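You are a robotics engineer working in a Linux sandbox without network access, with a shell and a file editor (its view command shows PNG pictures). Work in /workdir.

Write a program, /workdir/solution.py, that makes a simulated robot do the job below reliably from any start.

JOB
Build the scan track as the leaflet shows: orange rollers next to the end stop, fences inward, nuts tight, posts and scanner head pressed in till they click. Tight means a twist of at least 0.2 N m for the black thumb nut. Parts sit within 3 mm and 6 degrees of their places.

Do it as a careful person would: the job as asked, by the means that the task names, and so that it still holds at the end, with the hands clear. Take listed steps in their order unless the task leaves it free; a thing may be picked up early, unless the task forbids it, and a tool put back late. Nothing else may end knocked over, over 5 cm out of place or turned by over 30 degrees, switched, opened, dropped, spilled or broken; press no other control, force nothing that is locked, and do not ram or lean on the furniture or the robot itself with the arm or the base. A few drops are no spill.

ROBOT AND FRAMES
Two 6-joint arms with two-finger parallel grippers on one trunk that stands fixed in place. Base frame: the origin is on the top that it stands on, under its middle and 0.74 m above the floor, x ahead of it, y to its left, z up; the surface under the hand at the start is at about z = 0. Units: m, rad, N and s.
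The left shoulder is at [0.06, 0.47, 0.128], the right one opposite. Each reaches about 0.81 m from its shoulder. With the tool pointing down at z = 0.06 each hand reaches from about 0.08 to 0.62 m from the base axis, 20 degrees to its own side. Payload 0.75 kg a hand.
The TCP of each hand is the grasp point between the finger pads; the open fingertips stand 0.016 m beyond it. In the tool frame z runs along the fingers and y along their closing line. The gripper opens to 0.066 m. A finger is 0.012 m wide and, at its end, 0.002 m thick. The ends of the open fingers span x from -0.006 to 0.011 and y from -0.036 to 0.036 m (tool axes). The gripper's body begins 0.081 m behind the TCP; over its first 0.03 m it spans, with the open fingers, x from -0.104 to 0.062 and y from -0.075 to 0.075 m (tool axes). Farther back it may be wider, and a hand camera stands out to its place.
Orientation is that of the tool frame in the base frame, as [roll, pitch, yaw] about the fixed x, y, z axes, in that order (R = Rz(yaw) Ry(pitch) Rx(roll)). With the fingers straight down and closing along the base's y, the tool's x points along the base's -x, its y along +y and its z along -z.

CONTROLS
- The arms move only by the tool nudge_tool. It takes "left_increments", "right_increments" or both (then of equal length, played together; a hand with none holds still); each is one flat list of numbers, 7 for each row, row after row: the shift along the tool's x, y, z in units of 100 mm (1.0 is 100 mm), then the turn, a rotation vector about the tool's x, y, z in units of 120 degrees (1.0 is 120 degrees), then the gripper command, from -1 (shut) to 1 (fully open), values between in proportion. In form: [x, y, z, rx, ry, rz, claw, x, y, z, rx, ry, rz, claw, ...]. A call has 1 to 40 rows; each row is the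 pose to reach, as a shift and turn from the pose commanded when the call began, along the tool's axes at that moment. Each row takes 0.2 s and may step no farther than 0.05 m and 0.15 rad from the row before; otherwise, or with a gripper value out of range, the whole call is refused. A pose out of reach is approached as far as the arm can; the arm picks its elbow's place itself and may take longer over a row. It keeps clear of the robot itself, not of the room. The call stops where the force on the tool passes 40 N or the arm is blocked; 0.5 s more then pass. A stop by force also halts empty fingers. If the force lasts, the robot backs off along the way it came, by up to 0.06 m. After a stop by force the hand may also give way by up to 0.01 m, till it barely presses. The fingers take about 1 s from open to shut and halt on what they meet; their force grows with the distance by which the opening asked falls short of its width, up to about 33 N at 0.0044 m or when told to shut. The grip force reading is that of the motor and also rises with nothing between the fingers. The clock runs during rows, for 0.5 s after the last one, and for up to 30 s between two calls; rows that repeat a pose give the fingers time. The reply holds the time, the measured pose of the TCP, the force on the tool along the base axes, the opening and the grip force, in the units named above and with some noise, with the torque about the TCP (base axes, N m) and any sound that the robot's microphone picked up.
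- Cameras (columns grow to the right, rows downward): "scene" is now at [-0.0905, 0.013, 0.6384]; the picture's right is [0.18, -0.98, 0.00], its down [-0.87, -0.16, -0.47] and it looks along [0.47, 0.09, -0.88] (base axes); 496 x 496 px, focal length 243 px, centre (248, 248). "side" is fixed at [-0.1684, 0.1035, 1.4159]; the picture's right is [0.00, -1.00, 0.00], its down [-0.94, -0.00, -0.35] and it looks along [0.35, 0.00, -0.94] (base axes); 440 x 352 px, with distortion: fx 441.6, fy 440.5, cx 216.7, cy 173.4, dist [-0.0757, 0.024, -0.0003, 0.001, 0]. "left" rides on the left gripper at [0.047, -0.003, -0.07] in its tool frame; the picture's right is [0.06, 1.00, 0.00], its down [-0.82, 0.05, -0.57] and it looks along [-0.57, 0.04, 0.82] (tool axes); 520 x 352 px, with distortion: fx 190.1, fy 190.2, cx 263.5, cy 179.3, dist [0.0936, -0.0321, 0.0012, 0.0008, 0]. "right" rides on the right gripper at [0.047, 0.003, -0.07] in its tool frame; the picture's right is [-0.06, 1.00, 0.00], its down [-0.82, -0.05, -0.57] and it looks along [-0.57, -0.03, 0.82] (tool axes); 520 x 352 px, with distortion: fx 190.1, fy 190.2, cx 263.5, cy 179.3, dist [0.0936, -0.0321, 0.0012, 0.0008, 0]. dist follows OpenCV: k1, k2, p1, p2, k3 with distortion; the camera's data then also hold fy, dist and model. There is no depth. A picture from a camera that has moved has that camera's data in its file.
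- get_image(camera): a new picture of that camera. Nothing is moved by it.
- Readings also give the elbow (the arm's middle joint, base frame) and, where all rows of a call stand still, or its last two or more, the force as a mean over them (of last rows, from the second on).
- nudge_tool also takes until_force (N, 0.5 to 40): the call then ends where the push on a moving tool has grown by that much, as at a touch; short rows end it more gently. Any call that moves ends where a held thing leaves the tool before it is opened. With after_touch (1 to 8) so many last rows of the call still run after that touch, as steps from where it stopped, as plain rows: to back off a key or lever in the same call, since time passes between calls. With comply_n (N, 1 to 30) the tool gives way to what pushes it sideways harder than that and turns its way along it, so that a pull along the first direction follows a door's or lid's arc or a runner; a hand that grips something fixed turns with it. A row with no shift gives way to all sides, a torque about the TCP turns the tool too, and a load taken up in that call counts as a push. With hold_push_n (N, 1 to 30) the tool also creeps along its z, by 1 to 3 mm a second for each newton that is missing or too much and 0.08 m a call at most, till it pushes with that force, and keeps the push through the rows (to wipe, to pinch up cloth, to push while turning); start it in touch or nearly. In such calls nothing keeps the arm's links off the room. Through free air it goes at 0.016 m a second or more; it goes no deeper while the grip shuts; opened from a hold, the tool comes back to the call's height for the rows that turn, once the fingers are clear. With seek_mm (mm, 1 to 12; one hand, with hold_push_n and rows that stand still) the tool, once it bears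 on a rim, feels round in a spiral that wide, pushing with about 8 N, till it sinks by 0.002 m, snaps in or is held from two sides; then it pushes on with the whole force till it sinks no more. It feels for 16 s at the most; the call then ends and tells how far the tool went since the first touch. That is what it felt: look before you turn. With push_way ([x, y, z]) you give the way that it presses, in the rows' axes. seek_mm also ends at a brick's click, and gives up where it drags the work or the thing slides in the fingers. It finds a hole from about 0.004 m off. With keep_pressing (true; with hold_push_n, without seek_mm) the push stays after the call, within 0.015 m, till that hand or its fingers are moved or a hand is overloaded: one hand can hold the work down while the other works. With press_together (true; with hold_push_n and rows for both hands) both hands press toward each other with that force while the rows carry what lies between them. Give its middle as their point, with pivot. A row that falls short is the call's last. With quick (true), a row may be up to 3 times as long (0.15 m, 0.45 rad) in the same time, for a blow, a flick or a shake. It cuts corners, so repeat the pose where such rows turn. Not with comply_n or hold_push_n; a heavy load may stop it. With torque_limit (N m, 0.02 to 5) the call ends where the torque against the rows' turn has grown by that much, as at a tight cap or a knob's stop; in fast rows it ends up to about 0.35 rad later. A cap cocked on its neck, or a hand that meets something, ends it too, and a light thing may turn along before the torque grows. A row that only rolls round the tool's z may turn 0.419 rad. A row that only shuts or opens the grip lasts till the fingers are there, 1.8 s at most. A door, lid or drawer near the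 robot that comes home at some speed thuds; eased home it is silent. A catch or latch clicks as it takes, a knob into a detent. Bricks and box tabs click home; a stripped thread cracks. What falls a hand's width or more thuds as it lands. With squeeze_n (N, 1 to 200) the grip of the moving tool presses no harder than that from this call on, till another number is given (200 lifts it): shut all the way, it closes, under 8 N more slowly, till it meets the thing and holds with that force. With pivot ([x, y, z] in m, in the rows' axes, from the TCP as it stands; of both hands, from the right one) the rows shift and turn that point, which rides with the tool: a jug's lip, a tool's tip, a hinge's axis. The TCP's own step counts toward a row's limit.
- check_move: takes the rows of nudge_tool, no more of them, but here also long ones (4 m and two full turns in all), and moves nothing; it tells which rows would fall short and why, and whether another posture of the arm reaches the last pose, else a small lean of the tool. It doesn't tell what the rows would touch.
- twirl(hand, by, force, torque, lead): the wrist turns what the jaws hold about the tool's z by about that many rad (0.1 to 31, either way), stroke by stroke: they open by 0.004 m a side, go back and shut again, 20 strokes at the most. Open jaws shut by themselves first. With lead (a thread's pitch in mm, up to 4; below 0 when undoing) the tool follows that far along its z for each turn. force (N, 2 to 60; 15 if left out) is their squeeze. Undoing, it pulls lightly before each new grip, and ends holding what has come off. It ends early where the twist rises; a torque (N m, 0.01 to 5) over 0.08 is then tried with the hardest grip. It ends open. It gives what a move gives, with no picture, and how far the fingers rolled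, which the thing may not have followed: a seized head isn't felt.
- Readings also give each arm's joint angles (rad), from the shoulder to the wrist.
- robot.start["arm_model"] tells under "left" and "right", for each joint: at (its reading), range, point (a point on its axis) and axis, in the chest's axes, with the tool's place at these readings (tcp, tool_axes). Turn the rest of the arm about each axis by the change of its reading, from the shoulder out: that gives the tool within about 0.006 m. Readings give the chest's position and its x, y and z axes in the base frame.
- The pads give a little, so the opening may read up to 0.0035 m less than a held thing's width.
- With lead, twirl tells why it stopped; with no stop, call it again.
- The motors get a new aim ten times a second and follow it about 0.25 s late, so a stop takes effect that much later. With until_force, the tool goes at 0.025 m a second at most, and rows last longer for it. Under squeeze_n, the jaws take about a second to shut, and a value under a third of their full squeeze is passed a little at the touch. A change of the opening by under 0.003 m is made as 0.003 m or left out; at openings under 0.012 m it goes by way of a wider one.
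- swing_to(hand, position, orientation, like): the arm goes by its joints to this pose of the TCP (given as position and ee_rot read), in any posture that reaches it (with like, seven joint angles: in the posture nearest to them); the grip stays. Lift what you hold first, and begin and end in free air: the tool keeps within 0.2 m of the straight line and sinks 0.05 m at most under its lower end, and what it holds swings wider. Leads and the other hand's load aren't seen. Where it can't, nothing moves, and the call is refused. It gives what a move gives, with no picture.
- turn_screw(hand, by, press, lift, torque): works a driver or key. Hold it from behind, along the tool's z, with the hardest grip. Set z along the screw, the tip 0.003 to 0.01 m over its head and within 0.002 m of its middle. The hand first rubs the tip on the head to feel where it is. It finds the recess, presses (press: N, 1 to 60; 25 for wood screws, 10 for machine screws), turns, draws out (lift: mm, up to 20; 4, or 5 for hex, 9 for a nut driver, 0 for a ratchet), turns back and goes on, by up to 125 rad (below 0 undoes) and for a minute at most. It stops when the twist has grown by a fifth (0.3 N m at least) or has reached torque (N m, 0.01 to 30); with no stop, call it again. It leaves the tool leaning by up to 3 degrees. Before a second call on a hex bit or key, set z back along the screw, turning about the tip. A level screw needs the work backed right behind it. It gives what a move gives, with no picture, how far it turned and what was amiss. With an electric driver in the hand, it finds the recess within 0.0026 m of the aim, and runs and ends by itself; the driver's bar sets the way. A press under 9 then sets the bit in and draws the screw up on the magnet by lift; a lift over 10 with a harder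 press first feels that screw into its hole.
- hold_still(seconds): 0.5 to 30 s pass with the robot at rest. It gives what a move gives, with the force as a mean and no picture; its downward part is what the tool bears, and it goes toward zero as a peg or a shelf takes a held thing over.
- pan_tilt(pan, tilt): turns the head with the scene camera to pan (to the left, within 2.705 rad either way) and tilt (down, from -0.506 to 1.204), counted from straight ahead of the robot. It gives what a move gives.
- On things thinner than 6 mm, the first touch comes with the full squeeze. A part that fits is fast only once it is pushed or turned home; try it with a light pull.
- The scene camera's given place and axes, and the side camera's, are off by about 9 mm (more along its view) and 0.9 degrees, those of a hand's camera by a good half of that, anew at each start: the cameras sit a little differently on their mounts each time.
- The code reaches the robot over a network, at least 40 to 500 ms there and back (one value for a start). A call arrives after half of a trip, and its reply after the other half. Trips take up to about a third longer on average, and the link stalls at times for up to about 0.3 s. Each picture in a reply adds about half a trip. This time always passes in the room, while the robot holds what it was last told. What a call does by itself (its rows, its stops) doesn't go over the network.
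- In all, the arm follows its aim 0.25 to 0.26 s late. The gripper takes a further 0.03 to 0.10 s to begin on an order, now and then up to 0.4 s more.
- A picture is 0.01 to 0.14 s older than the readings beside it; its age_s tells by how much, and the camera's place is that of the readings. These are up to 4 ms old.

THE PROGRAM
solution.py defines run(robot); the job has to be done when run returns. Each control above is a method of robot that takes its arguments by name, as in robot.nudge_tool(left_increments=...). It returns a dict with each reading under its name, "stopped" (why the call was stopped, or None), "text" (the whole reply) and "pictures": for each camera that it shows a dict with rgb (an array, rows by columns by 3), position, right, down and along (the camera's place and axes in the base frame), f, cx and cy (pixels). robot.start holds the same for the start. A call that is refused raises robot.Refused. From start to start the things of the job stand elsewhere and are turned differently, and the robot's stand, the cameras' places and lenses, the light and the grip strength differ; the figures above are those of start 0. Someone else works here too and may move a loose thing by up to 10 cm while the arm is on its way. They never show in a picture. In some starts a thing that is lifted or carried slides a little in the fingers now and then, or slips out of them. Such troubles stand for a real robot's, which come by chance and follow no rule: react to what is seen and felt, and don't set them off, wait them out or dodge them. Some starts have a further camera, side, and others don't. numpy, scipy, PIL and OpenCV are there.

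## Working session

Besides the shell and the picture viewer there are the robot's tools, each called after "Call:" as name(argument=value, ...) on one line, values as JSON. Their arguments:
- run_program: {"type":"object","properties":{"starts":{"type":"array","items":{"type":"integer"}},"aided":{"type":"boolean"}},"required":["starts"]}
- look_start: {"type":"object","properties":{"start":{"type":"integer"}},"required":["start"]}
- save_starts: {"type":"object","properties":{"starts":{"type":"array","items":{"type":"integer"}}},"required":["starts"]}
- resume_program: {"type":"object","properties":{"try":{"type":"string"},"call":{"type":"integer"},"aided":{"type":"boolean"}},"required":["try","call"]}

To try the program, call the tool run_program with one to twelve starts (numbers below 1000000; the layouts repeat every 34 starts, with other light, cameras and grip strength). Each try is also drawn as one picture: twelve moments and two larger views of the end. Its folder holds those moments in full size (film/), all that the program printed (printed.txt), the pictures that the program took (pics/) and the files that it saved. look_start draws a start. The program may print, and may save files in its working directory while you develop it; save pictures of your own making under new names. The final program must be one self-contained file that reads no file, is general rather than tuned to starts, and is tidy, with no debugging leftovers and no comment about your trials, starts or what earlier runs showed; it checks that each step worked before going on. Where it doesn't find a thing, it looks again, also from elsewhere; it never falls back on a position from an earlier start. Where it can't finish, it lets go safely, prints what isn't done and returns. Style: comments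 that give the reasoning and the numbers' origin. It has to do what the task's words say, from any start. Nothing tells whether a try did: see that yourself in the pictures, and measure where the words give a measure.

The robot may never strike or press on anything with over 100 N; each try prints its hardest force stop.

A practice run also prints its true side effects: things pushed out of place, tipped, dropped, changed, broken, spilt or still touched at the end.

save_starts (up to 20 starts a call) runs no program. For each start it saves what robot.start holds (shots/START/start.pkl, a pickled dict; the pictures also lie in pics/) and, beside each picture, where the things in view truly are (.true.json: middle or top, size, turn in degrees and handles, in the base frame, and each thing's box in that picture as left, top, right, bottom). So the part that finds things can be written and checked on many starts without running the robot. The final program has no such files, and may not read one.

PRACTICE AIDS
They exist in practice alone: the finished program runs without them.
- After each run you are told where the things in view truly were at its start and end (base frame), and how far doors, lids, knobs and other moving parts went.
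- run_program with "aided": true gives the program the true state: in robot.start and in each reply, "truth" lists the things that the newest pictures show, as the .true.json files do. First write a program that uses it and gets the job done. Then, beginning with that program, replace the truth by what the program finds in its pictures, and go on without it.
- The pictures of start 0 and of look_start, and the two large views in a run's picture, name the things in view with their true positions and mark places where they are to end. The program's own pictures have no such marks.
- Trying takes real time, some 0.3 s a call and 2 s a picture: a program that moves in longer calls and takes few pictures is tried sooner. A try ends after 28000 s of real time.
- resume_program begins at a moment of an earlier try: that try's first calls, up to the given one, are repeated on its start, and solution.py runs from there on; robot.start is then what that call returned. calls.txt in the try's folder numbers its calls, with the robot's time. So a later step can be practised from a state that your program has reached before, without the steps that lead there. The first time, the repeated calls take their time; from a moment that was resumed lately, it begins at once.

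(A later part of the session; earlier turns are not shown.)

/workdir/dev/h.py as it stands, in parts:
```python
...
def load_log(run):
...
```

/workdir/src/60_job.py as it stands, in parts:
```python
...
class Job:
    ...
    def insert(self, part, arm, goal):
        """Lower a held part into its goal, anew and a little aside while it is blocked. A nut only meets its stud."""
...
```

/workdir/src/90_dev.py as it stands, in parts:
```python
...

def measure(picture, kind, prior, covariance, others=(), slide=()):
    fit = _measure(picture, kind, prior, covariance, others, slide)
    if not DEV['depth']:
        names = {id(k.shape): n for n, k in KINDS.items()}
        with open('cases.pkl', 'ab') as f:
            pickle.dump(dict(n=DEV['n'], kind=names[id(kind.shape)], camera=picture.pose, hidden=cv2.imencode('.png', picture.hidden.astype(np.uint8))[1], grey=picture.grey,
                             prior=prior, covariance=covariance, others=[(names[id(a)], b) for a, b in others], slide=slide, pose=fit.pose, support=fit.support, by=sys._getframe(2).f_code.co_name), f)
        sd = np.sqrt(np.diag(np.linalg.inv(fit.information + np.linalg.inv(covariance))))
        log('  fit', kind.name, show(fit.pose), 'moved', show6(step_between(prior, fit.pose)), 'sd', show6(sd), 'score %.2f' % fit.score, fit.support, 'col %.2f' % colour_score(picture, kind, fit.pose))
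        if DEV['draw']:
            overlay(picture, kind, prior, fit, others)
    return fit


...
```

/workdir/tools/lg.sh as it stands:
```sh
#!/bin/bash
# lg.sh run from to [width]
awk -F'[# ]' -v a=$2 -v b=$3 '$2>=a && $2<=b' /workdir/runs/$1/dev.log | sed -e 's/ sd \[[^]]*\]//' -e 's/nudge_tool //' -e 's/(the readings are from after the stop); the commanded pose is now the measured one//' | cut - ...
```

```bash
cd /workdir && (timeout 3000 python3 dev/t_plan.py $(seq 0 33) > /tmp/plan_all.txt 2>&1 &) ; tools/lg.sh 017_start10 508 545 200
```

```text
#510   fit nut (149.9 -73.7 -0.2|yaw 0.0 tilt 0.1) moved [0.4 -0.2 0.2|-0.0 -0.0 0.0] score 0.55 [0.55 0.66 0.55] col 1.00
#513   fit nut (149.8 -73.8 -0.2|yaw -0.0 tilt 0.1) moved [-0.1 -0.0 0.1|-0.0 -0.1 -0.0] score 0.53 [0.53 0.65 0.56] col 0.99
#514   pick 24 [ 0.51  0.5  -1.23] [ 0.3 -3.6  0.7]
#515   pick 10 [0.32 0.61 0.31] [ 0.2 -0.4  1.1]
#516   pick 0 [-1.13  0.03  1.1 ] [ 1.4 -0.4  1.9]
#517   closed 24.8 28.2 [1.3 0.5 0.1|-0.2 0.1 0.1] [0.24 1.1  2.48]
#518   lifted 24.8 [-0.3 -0.1 -1.6]
#520   fit frame (299.6 136.6 5.7|yaw -90.1 tilt 0.0) moved [-0.3 0.6 0.3|0.0 -0.0 0.2] score 0.48 [0.48 0.51 0.61] col 0.08
#520   fit nut (375.1 31.1 72.5|yaw 74.4 tilt 0.7) moved [1.4 0.1 0.3|-0.1 -0.2 -0.0] score 0.60 [0.6  0.65 0.62] col 0.82
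#524   over [-1.96 -0.08 -0.52] [-1.4  0.6 -2.1]
#525 TROUBLE the nut has left the fingers
#526 STOPPED stopped in row 1 (left hand): the held thing left the tool; the commanded pose is now the measured one
#532   fit nut (149.8 -73.8 -0.2|yaw -0.0 tilt 0.1) moved [-0.0 0.0 -0.0|-0.0 0.0 0.0] score 0.00 [0. 0. 0.] col 0.00
#532   detect nut 1 (465.1 103.1 -0.6|yaw -125.1 tilt 0.0) 0.67
#532 PLAN nut left cost 0.5 final True (465.1 103.1 19.4|yaw 54.9 tilt 180.0) (375.4 31.5 70.7|yaw -105.1 tilt 180.0)
#534   fit nut (465.1 102.8 -0.3|yaw -125.1 tilt 0.0) moved [0.2 0.2 0.3|-0.0 -0.0 -0.0] score 0.56 [0.61 0.67 0.56] col 0.96
#536   fit nut (465.0 102.7 0.1|yaw -125.1 tilt 0.1) moved [0.2 -0.1 0.4|-0.0 -0.0 0.0] score 0.62 [0.65 0.68 0.62] col 0.97
#537   pick 24 [0.27 0.44 0.36] [ 0.2 -0.1  2.2]
#538   pick 10 [0.65 0.14 0.26] [ 0.7 -1.2  1.1]
#539   pick 0 [ 0.03  0.84 -0.74] [ 1.3 -0.5  1.4]
#540   closed 23.3 28.5 [0.8 -0.5 0.9|0.2 0.0 0.0] [ 0.16 -0.28  2.84]
#541   lifted 23.3 [ 0.  -0.2 -2.1]
#544   fit frame (299.6 136.9 5.5|yaw -90.3 tilt 0.1) moved [-0.3 0.0 -0.2|0.1 0.0 -0.2] score 0.51 [0.51 0.59 0.63] col 0.06
#544   fit nut (376.3 33.5 75.7|yaw 75.1 tilt 0.9) moved [0.2 0.2 1.1|0.2 -0.5 -0.0] score 0.58 [0.58 0.61 0.61] col 0.78
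```

View /workdir/start0/pics/000_scene.png

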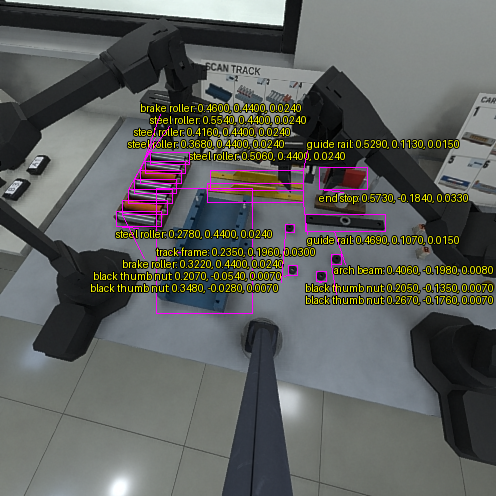

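```bash
cd /workdir && cat > /tmp/x.py <<'EOF'
import sys; sys.path.insert(0,'/workdir/dev')
from h import *
L=load_log('017_start10')
for n in range(516,530):
    name,kw,r=L[n]
    if 'left_position' in r: print(n,name,r['t'],np.array(r['left_position'])*1000,r['left_finger_gap'],r['left_finger_force'],r['left_contact_force'],r['stopped'], [l for l in r['text'].splitlines() if 'heard' in l])
    else: print(n,name)
EOF
python3 /tmp/x.py; cat runs/017_start10/printed.txt; ls runs/017_start10; grep -c "" runs/017_start10/calls.txt; for r in runs/01[457]_*; do echo $r $(grep -c "closed" $r/dev.log); done
```

```text
516 nudge_tool 883.7 [150.7 -69.4  20.3] 0.037 0.0 [1.4, -0.4, 1.9] None []
517 nudge_tool 885.0 [150.5 -68.9  19.1] 0.0248 28.2 [0.2, 2.5, 4.1] None []
518 nudge_tool 886.2 [149.5 -66.1  31.4] 0.0248 28.2 [-0.3, -0.1, -1.6] None []
519 nudge_tool 891.9 [375.5  34.1  92.1] 0.0248 27.9 [5.1, -5.1, 0.3] None []
520 get_image
521 nudge_tool 893.7 [376.6  35.4  83. ] 0.0248 28.6 [4.5, -6.5, 0.3] None []
522 nudge_tool 894.8 [375.2  35.6  79.4] 0.0237 28.0 [5.5, -5.7, -0.2] None []
523 nudge_tool 895.8 [373.8  33.9  81.6] 0.0237 28.0 [5.5, -6.4, -0.5] None []
524 nudge_tool 896.9 [373.5  34.7  82.9] 0.0237 28.3 [-1.4, 0.6, -2.1] None []
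525 nudge_tool 897.9 [375.9  34.5  80.1] 0.0166 0.0 [0.9, -1.8, 0.8] None []
526 nudge_tool 898.4 [375.7  34.7  79.5] 0.0 21.7 [1.3, -1.6, 0.2] stopped in row 1 (left hand): the held thing left the tool; the commanded pose is now the measured one []
527 nudge_tool 899.7 [375.9  34.5  79.5] 0.0118 0.0 [0.9, -2.2, 0.7] None []
528 nudge_tool 901.2 [376.9  33.4 121.9] 0.0118 0.1 [0.0, 0.8, -2.3] None []
529 nudge_tool 902.6 [376.3  32.8 155.9] 0.0659 0.0 [-1.6, 1.2, -2.2] None []
the nut has left the fingers; trying again
the scan track is built
calls.txt
cases.pkl
ck
dbg
dev.log
film
film.png
log.pkl
pics
printed.txt
solution.py
897
runs/014_start0 4
runs/014_start5 1
runs/014_start8 1
runs/015_start0 20
runs/015_start2 19
runs/015_start5 8
runs/015_start8 18
runs/017_start1 19
runs/017_start10 22
runs/017_start26 21
runs/017_start3 21
runs/017_start31 17
runs/017_start50 23
runs/017_start53 11
runs/017_start9 22
```

```bash
cd /workdir && sleep 420; cat /tmp/plan_all.txt | cut -c1-260
```

```text
0 ste L0 L0 L0 L1 L1 | ora L0 L0 | end R3 | rai L1 L1 | nut L2!L4/0 L4!L4/0 R12(0,0)>t>L2!L4/0 R12(10,10)>t>L2!L4/0 | pos L12(45,45)!L0/0 R1!L0/0 | bea R10(0,0)>t>L0 | sca R13(45,45)!L0/0 3s
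1 ste L0 L0 L0 L1 L1 | ora L0 L0 | end R19(33,30)~>t>L0 | rai L1 L3 | nut L2!L4/0 L7!L14/0 L2!L4/0 L2!L4/0 | pos L4!L0/0 R2!L0/0 | bea L4 | sca L8(35,35)!L0/0 2s
2 ste L1 L0 L0 L1 L1 | ora L4 L7 | end R0 | rai R2 R16(18,15)~>t>R1 | nut R10(0,0)>t>L0!L0/0 R12(10,10)>t>L1!L1/0 R2!R4/0 R2!R4/0 | pos R0!R0/0 R1!R1/15 | bea R1 | sca R1!R1/10 6s
3 ste L0 L0 L0 L1 L1 | ora L0 L0 | end R0 | rai L1 L4~ | nut R10(0,0)>t>L0!L0/0 R11(0,0)>t>L1!L1/0 R2!R4/0 R2!L1/0 | pos R1!L0/0 R3!L1/10 | bea R10(0,0)>t>L0 | sca R4!L0/5 4s
4 ste L0 L0 L0 L1 L1 | ora L3 L5 | end R0 | rai R3 L19(25,20)~>t>L2 | nut R11(0,0)>t>L1!L1/0 R11(0,0)>t>L1!L1/0 R2!R4/0 R2!R4/0 | pos R0!L0/5 R3!L3/25 | bea R3 | sca R2!L2/20 4s
5 ste L0 L0 L0 L1 L1 | ora L1 L0 | end R0 | rai L1 L4~ | nut R10(0,0)>t>L0!L0/0 R11(0,0)>t>L1!L1/0 R2!R4/0 R3!R4/0 | pos R1!L0/0 R6!L2/20 | bea R9(35,35) | sca R5!L1/10 4s
6 ste L0 L0 L0 L1 L1 | ora L0 L0 | end R1 | rai L2 L9(20,0)~ | nut R10(0,0)>t>L0!L0/0 R11(0,0)>t>L1!L1/0 R2!R4/0 R2!R4/0 | pos R1!L0/0 R6!L1/15 | bea R10(0,0)>t>L0 | sca R5!L0/5 3s
7 ste L0 L0 L0 L1 L1 | ora L1 L1 | end R0 | rai L3 L17(22,20)~>t>L1 | nut R11(0,0)>t>L1!L1/0 R11(0,0)>t>L1!L1/0 R3!R4/0 R5!R4/0 | pos R0!L0/0 R3!L2/20 | bea R4 | sca R3!L1/15 4s
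8 ste L0 L0 L0 L1 L1 | ora L2 L3 | end R0 | rai R1 R3 | nut R13(10,10)>t>L2!L1/0 R13(10,10)>t>L2!L1/0 R2!R4/0 R2!R4/0 | pos R0!R0/0 R0!R0/5 | bea R0 | sca R0!R0/5 2s
9 ste L0 L0 L0 L1 L1 | ora L2 L2 | end R3 | rai L1 R1 | nut R14(20,20)>t>L2!L1/0 R11(10,10)>t>L1!L1/0 R2!R4/0 R17(30,30)>t>R2!R4/0 | pos R0!R0/0 R0!R1/10 | bea R0 | sca R0!R0/5 4s
10 ste L0 L0 L0 L1 L3 | ora L0 L0 | end R1 | rai L1 L2 | nut L1!L0/0 R11(0,0)>t>L1!L1/0 R11(0,0)>t>L1!L1/0 R2!L1/0 | pos R4!L0/0 L8(40,40)!L0/0 | bea R10(0,0)>t>L0 | sca R12(40,40)!L0/0 7s
11 ste L0 L0 L0 L1 L1 | ora L0 L0 | end R0 | rai L1 L4 | nut R10(0,0)>t>L0!L0/0 R11(0,0)>t>L1!L1/0 R2!R5/0 R2!L1/0 | pos R2!L0/0 R6!L0/0 | bea R10(0,0)>t>L0 | sca R9(30,30)!L0/0 4s
12 ste L0 L0 L0 L1 L1 | ora L1 L0 | end R0 | rai L1 L5~ | nut R11(10,10)>t>L1!L1/0 R13(20,20)>t>L1!L1/0 R2!R4/0 R10(0,0)!R4/0 | pos R0!L0/0 R1!L1/10 | bea R1 | sca R1!L0/5 5s
13 ste L0 L0 L0 L1 L1 | ora L0 L0 | end R10(0,0)>t>L0 | rai L1 L3~ | nut R11(0,0)>t>L1!L1/0 R10(0,0)>t>L0!L0/0 R2!L1/0 R3!R4/0 | pos R0!L0/0 R2!L0/0 | bea R5 | sca R2!L0/0 5s
14 ste L1 L0 L0 L1 L1 | ora L4 L8(10,18) | end R0 | rai R4 R17(18,15)~>t>R1 | nut R11(0,0)>t>L1!L1/0 R2!R4/0 R12(10,10)>t>L1!L1/0 R2!R4/0 | pos R0!R0/0 R1!R2/20 | bea R1 | sca R1!R1/15 7s
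15 ste L0 L0 L0 L1 L1 | ora L1 L1 | end R0 | rai R1 L12(21,5)~ | nut R11(0,0)>t>L1!L1/0 R11(0,0)>t>L1!L1/0 R2!R4/0 R2!R4/0 | pos R0!L0/0 R2!L1/15 | bea R2 | sca R1!L1/10 4s
16 ste L0 L0 L0 L1 L1 | ora L0 L0 | end R3 | rai L1 L4 | nut L0!L0/0 L2!L1/0 R13(0,0)>t>L3!L6/0 R11(4,4)>t>L1!L1/0 | pos R7!L0/0 L12(45,45)!L0/5 | bea R10(0,0)>t>L0 | sca R18(50,50)!L0/0 3s
17 ste L0 L0 L0 L1 L1 | ora L0 L0 | end R0 | rai L1 L7~ | nut R11(10,10)>t>L1!L1/0 R11(10,10)>t>L1!L1/0 R2!L1/0 R2!R4/0 | pos R0!L0/0 R1!L0/5 | bea R5 | sca R1!L0/0 2s
18 ste L1 L0 L0 L1 L1 | ora L4 L10(15,21) | end R0 | rai R2 R6~ | nut R11(0,0)>t>L1!L1/0 R11(4,4)>t>L1!L1/0 R2!R4/0 R2!R4/0 | pos R0!R0/0 R0!R1/15 | bea R0 | sca R0!R0/5 5s
19 ste L0 L0 L0 L1 L3 | ora L0 L0 | end R13(10,0)>t>L0 | rai L1 L2 | nut L2!L4/0 L1!L1/0 L2!L4/0 R11(10,10)>t>L1!L1/0 | pos L5!L0/0 R2!L0/0 | bea L4 | sca L10(40,40)!L0/0 5s
20 ste L0 L0 L0 L1 L1 | ora L2 L2 | end R1 | rai R2 L18(25,20)~>t>L1 | nut R11(0,0)>t>L1!L1/0 R11(0,0)>t>L1!L1/0 R2!R4/0 R2!R4/0 | pos R0!L0/0 R5!L3/20 | bea R4 | sca R4!L1/15 5s
21 ste L0 L0 L0 L1 L1 | ora L1 L1 | end R0 | rai L1 L13(21,5)~ | nut R11(0,0)>t>L1!L1/0 R11(0,0)>t>L1!L1/0 R2!R4/0 R2!R4/0 | pos R0!L0/0 R2!L1/15 | bea R3 | sca R2!L1/10 4s
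22 ste L0 L0 L0 L1 L1 | ora L1 L2 | end R0 | rai L2 L18(25,20)~>t>L1 | nut R11(0,0)>t>L1!L1/0 R11(0,0)>t>L1!L1/0 R2!R4/0 R2!R4/0 | pos R0!L0/0 R3!L2/20 | bea R4 | sca R3!L1/15 3s
23 ste L5 L2 L1 L1 L1 | ora L0 L0 | end R6 | rai R1 R3 | nut R2!L1/0 R4!L1/0 R2!R4/0 R2!R4/0 | pos R0!R0/0 R0!R0/0 | bea R0 | sca R0!R0/0 2s
24 ste L0 L0 L0 L1 L1 | ora L0 L0 | end R5~ | rai L1 L3~ | nut L3!L1/0 R10(0,0)>t>L0!L0/0 R12(0,0)>t>L2!L5/0 R4!L1/0 | pos R6!L0/0 L12(45,45)!L0/5 | bea R10(0,0)>t>L0 | sca R17(50,50)!L0/0 3s
25 ste L0 L0 L0 L1 L3 | ora L0 L0 | end R0 | rai L1 L2 | nut R10(0,0)>t>L0!L0/0 R11(0,0)>t>L1!L1/0 L11(4,4)>t>L1!L1/0 R2!L1/0 | pos R4!L0/0 L8(40,40)!L0/0 | bea R10(0,0)>t>L0 | sca R11(40,40)!L0/0 6s
26 ste L0 L0 L0 L1 L1 | ora L1 L0 | end R3 | rai L2 L10(21,5)~ | nut R11(0,0)>t>L1!L1/0 R11(0,0)>t>L1!L1/0 R4!R8/0 R2!R4/0 | pos R0!L0/0 R6!L1/15 | bea R6 | sca R5!L1/10 5s
27 ste L1 L0 L0 L1 L1 | ora L4 L11(15,21) | end R0 | rai R2 R16(18,15)~>t>R1 | nut R11(0,0)>t>L1!L1/0 R11(10,10)>t>L1!L1/0 R2!R4/0 R2!R4/0 | pos R0!R0/0 R2!R3/20 | bea R1 | sca R1!R1/15 10s
28 ste L1 L0 L0 L1 L1 | ora L4 L11(15,21) | end R0 | rai R1 R6~ | nut R11(0,0)>t>L1!L1/0 R3!L1/0 R2!R4/0 R13(10,10)>t>R2!R4/0 | pos R0!R0/0 R0!R1/15 | bea R0 | sca R0!R0/5 7s
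29 ste L0 L0 L0 L1 L1 | ora L0 L0 | end R0 | rai L1 L2 | nut R11(10,10)>t>L0!L0/0 R12(10,10)>t>L1!L1/0 R2!R4/0 R2!L1/0 | pos R2!L0/0 R6!L0/0 | bea R12(0,0)>t>L1 | sca R8(30,30)!L0/0 4s
30 ste L0 L0 L0 L1 L1 | ora L1 L0 | end R1 | rai L4 L11(21,5)~ | nut R10(0,0)>t>L0!L0/0 R11(0,0)>t>L1!L1/0 R2!R4/0 R2!R4/0 | pos R1!L0/0 R5!L1/15 | bea R10(0,0)>t>L0 | sca R5!L1/10 3s
31 ste L0 L0 L0 L1 L1 | ora L1 L0 | end R2 | rai L2 L12(21,5)~ | nut L0!L0/0 R11(0,0)>t>L1!L1/0 R5!R10/0 R11(0,0)!R4/0 | pos R1!L0/0 R7!L1/15 | bea R10(0,0)>t>L0 | sca R8!L1/10 6s
32 ste L1 L0 L0 L1 L1 | ora L7 L25(0,0)>t>R0 | end R3 | rai R2 R17(22,20)~>t>R1 | nut R11(0,0)>t>L1!L1/0 R11(10,10)>t>L1!L1/0 R2!R4/0 R2!R4/0 | pos R0!R0/0 R1!R2/20 | bea R0 | sca R1!R1/10 11s
33 ste L0 L0 L0 L1 L1 | ora L0 L0 | end R2 | rai L1 L4~ | nut R10(0,0)>t>L0!L0/0 R11(0,0)>t>L1!L1/0 R19(4,4)!L30/4 R2!L1/0 | pos R2!L0/0 R10(40,40)!L0/0 | bea R10(0,0)>t>L0 | sca R9(35,35)!L0/0 5s
```

```bash
cd /workdir && sed -i 's/def measure(picture, kind, prior, covariance, others=(), slide=()):/def measure(picture, kind, prior, covariance, others=(), slides=()):/; s/covariance, others, slide)/covariance, others, slides)/; s/slide=slide,/slide=slides,/' src/90_dev.py && grep -n "slide" src/90_dev.py src/50_survey.py src/60_job.py | cut -c1-170 && python3 build.py && python3 -m pyflakes solution.py 2>&1 | head; rm -rf src_018; cp -r src src_018; df -h /workdir | tail -1; du -sh runs
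```

```text
src/90_dev.py:71:def measure(picture, kind, prior, covariance, others=(), slides=()):
src/90_dev.py:72:    fit = _measure(picture, kind, prior, covariance, others, slides)
src/90_dev.py:77:                             prior=prior, covariance=covariance, others=[(names[id(a)], b) for a, b in others], slide=slides, pose=fit.pose, support=fit.
src/50_survey.py:168:            fit = measure(picture, part.kind, place.pose, doubt(place.pose, *ASKEW), bench.others(), part.kind.slides)
src/60_job.py:37:    def see(self, picture, part, near, wide, slides):
src/60_job.py:43:            other = measure(picture, kind, part.pose, wide, others, slides)
src/60_job.py:67:        seen = self.see(picture, part, doubt(part.pose, *part.doubt), doubt(part.pose, *ASKEW), part.kind.slides)
src/60_job.py:75:        """Measure a part in the fingers, which fix it well only along their closing line: it may slide and swivel."""
2040 lines
python3.13: No module named pyflakes
/dev/vda        252G  3.3G   78G   4% /
1.6G	runs
```

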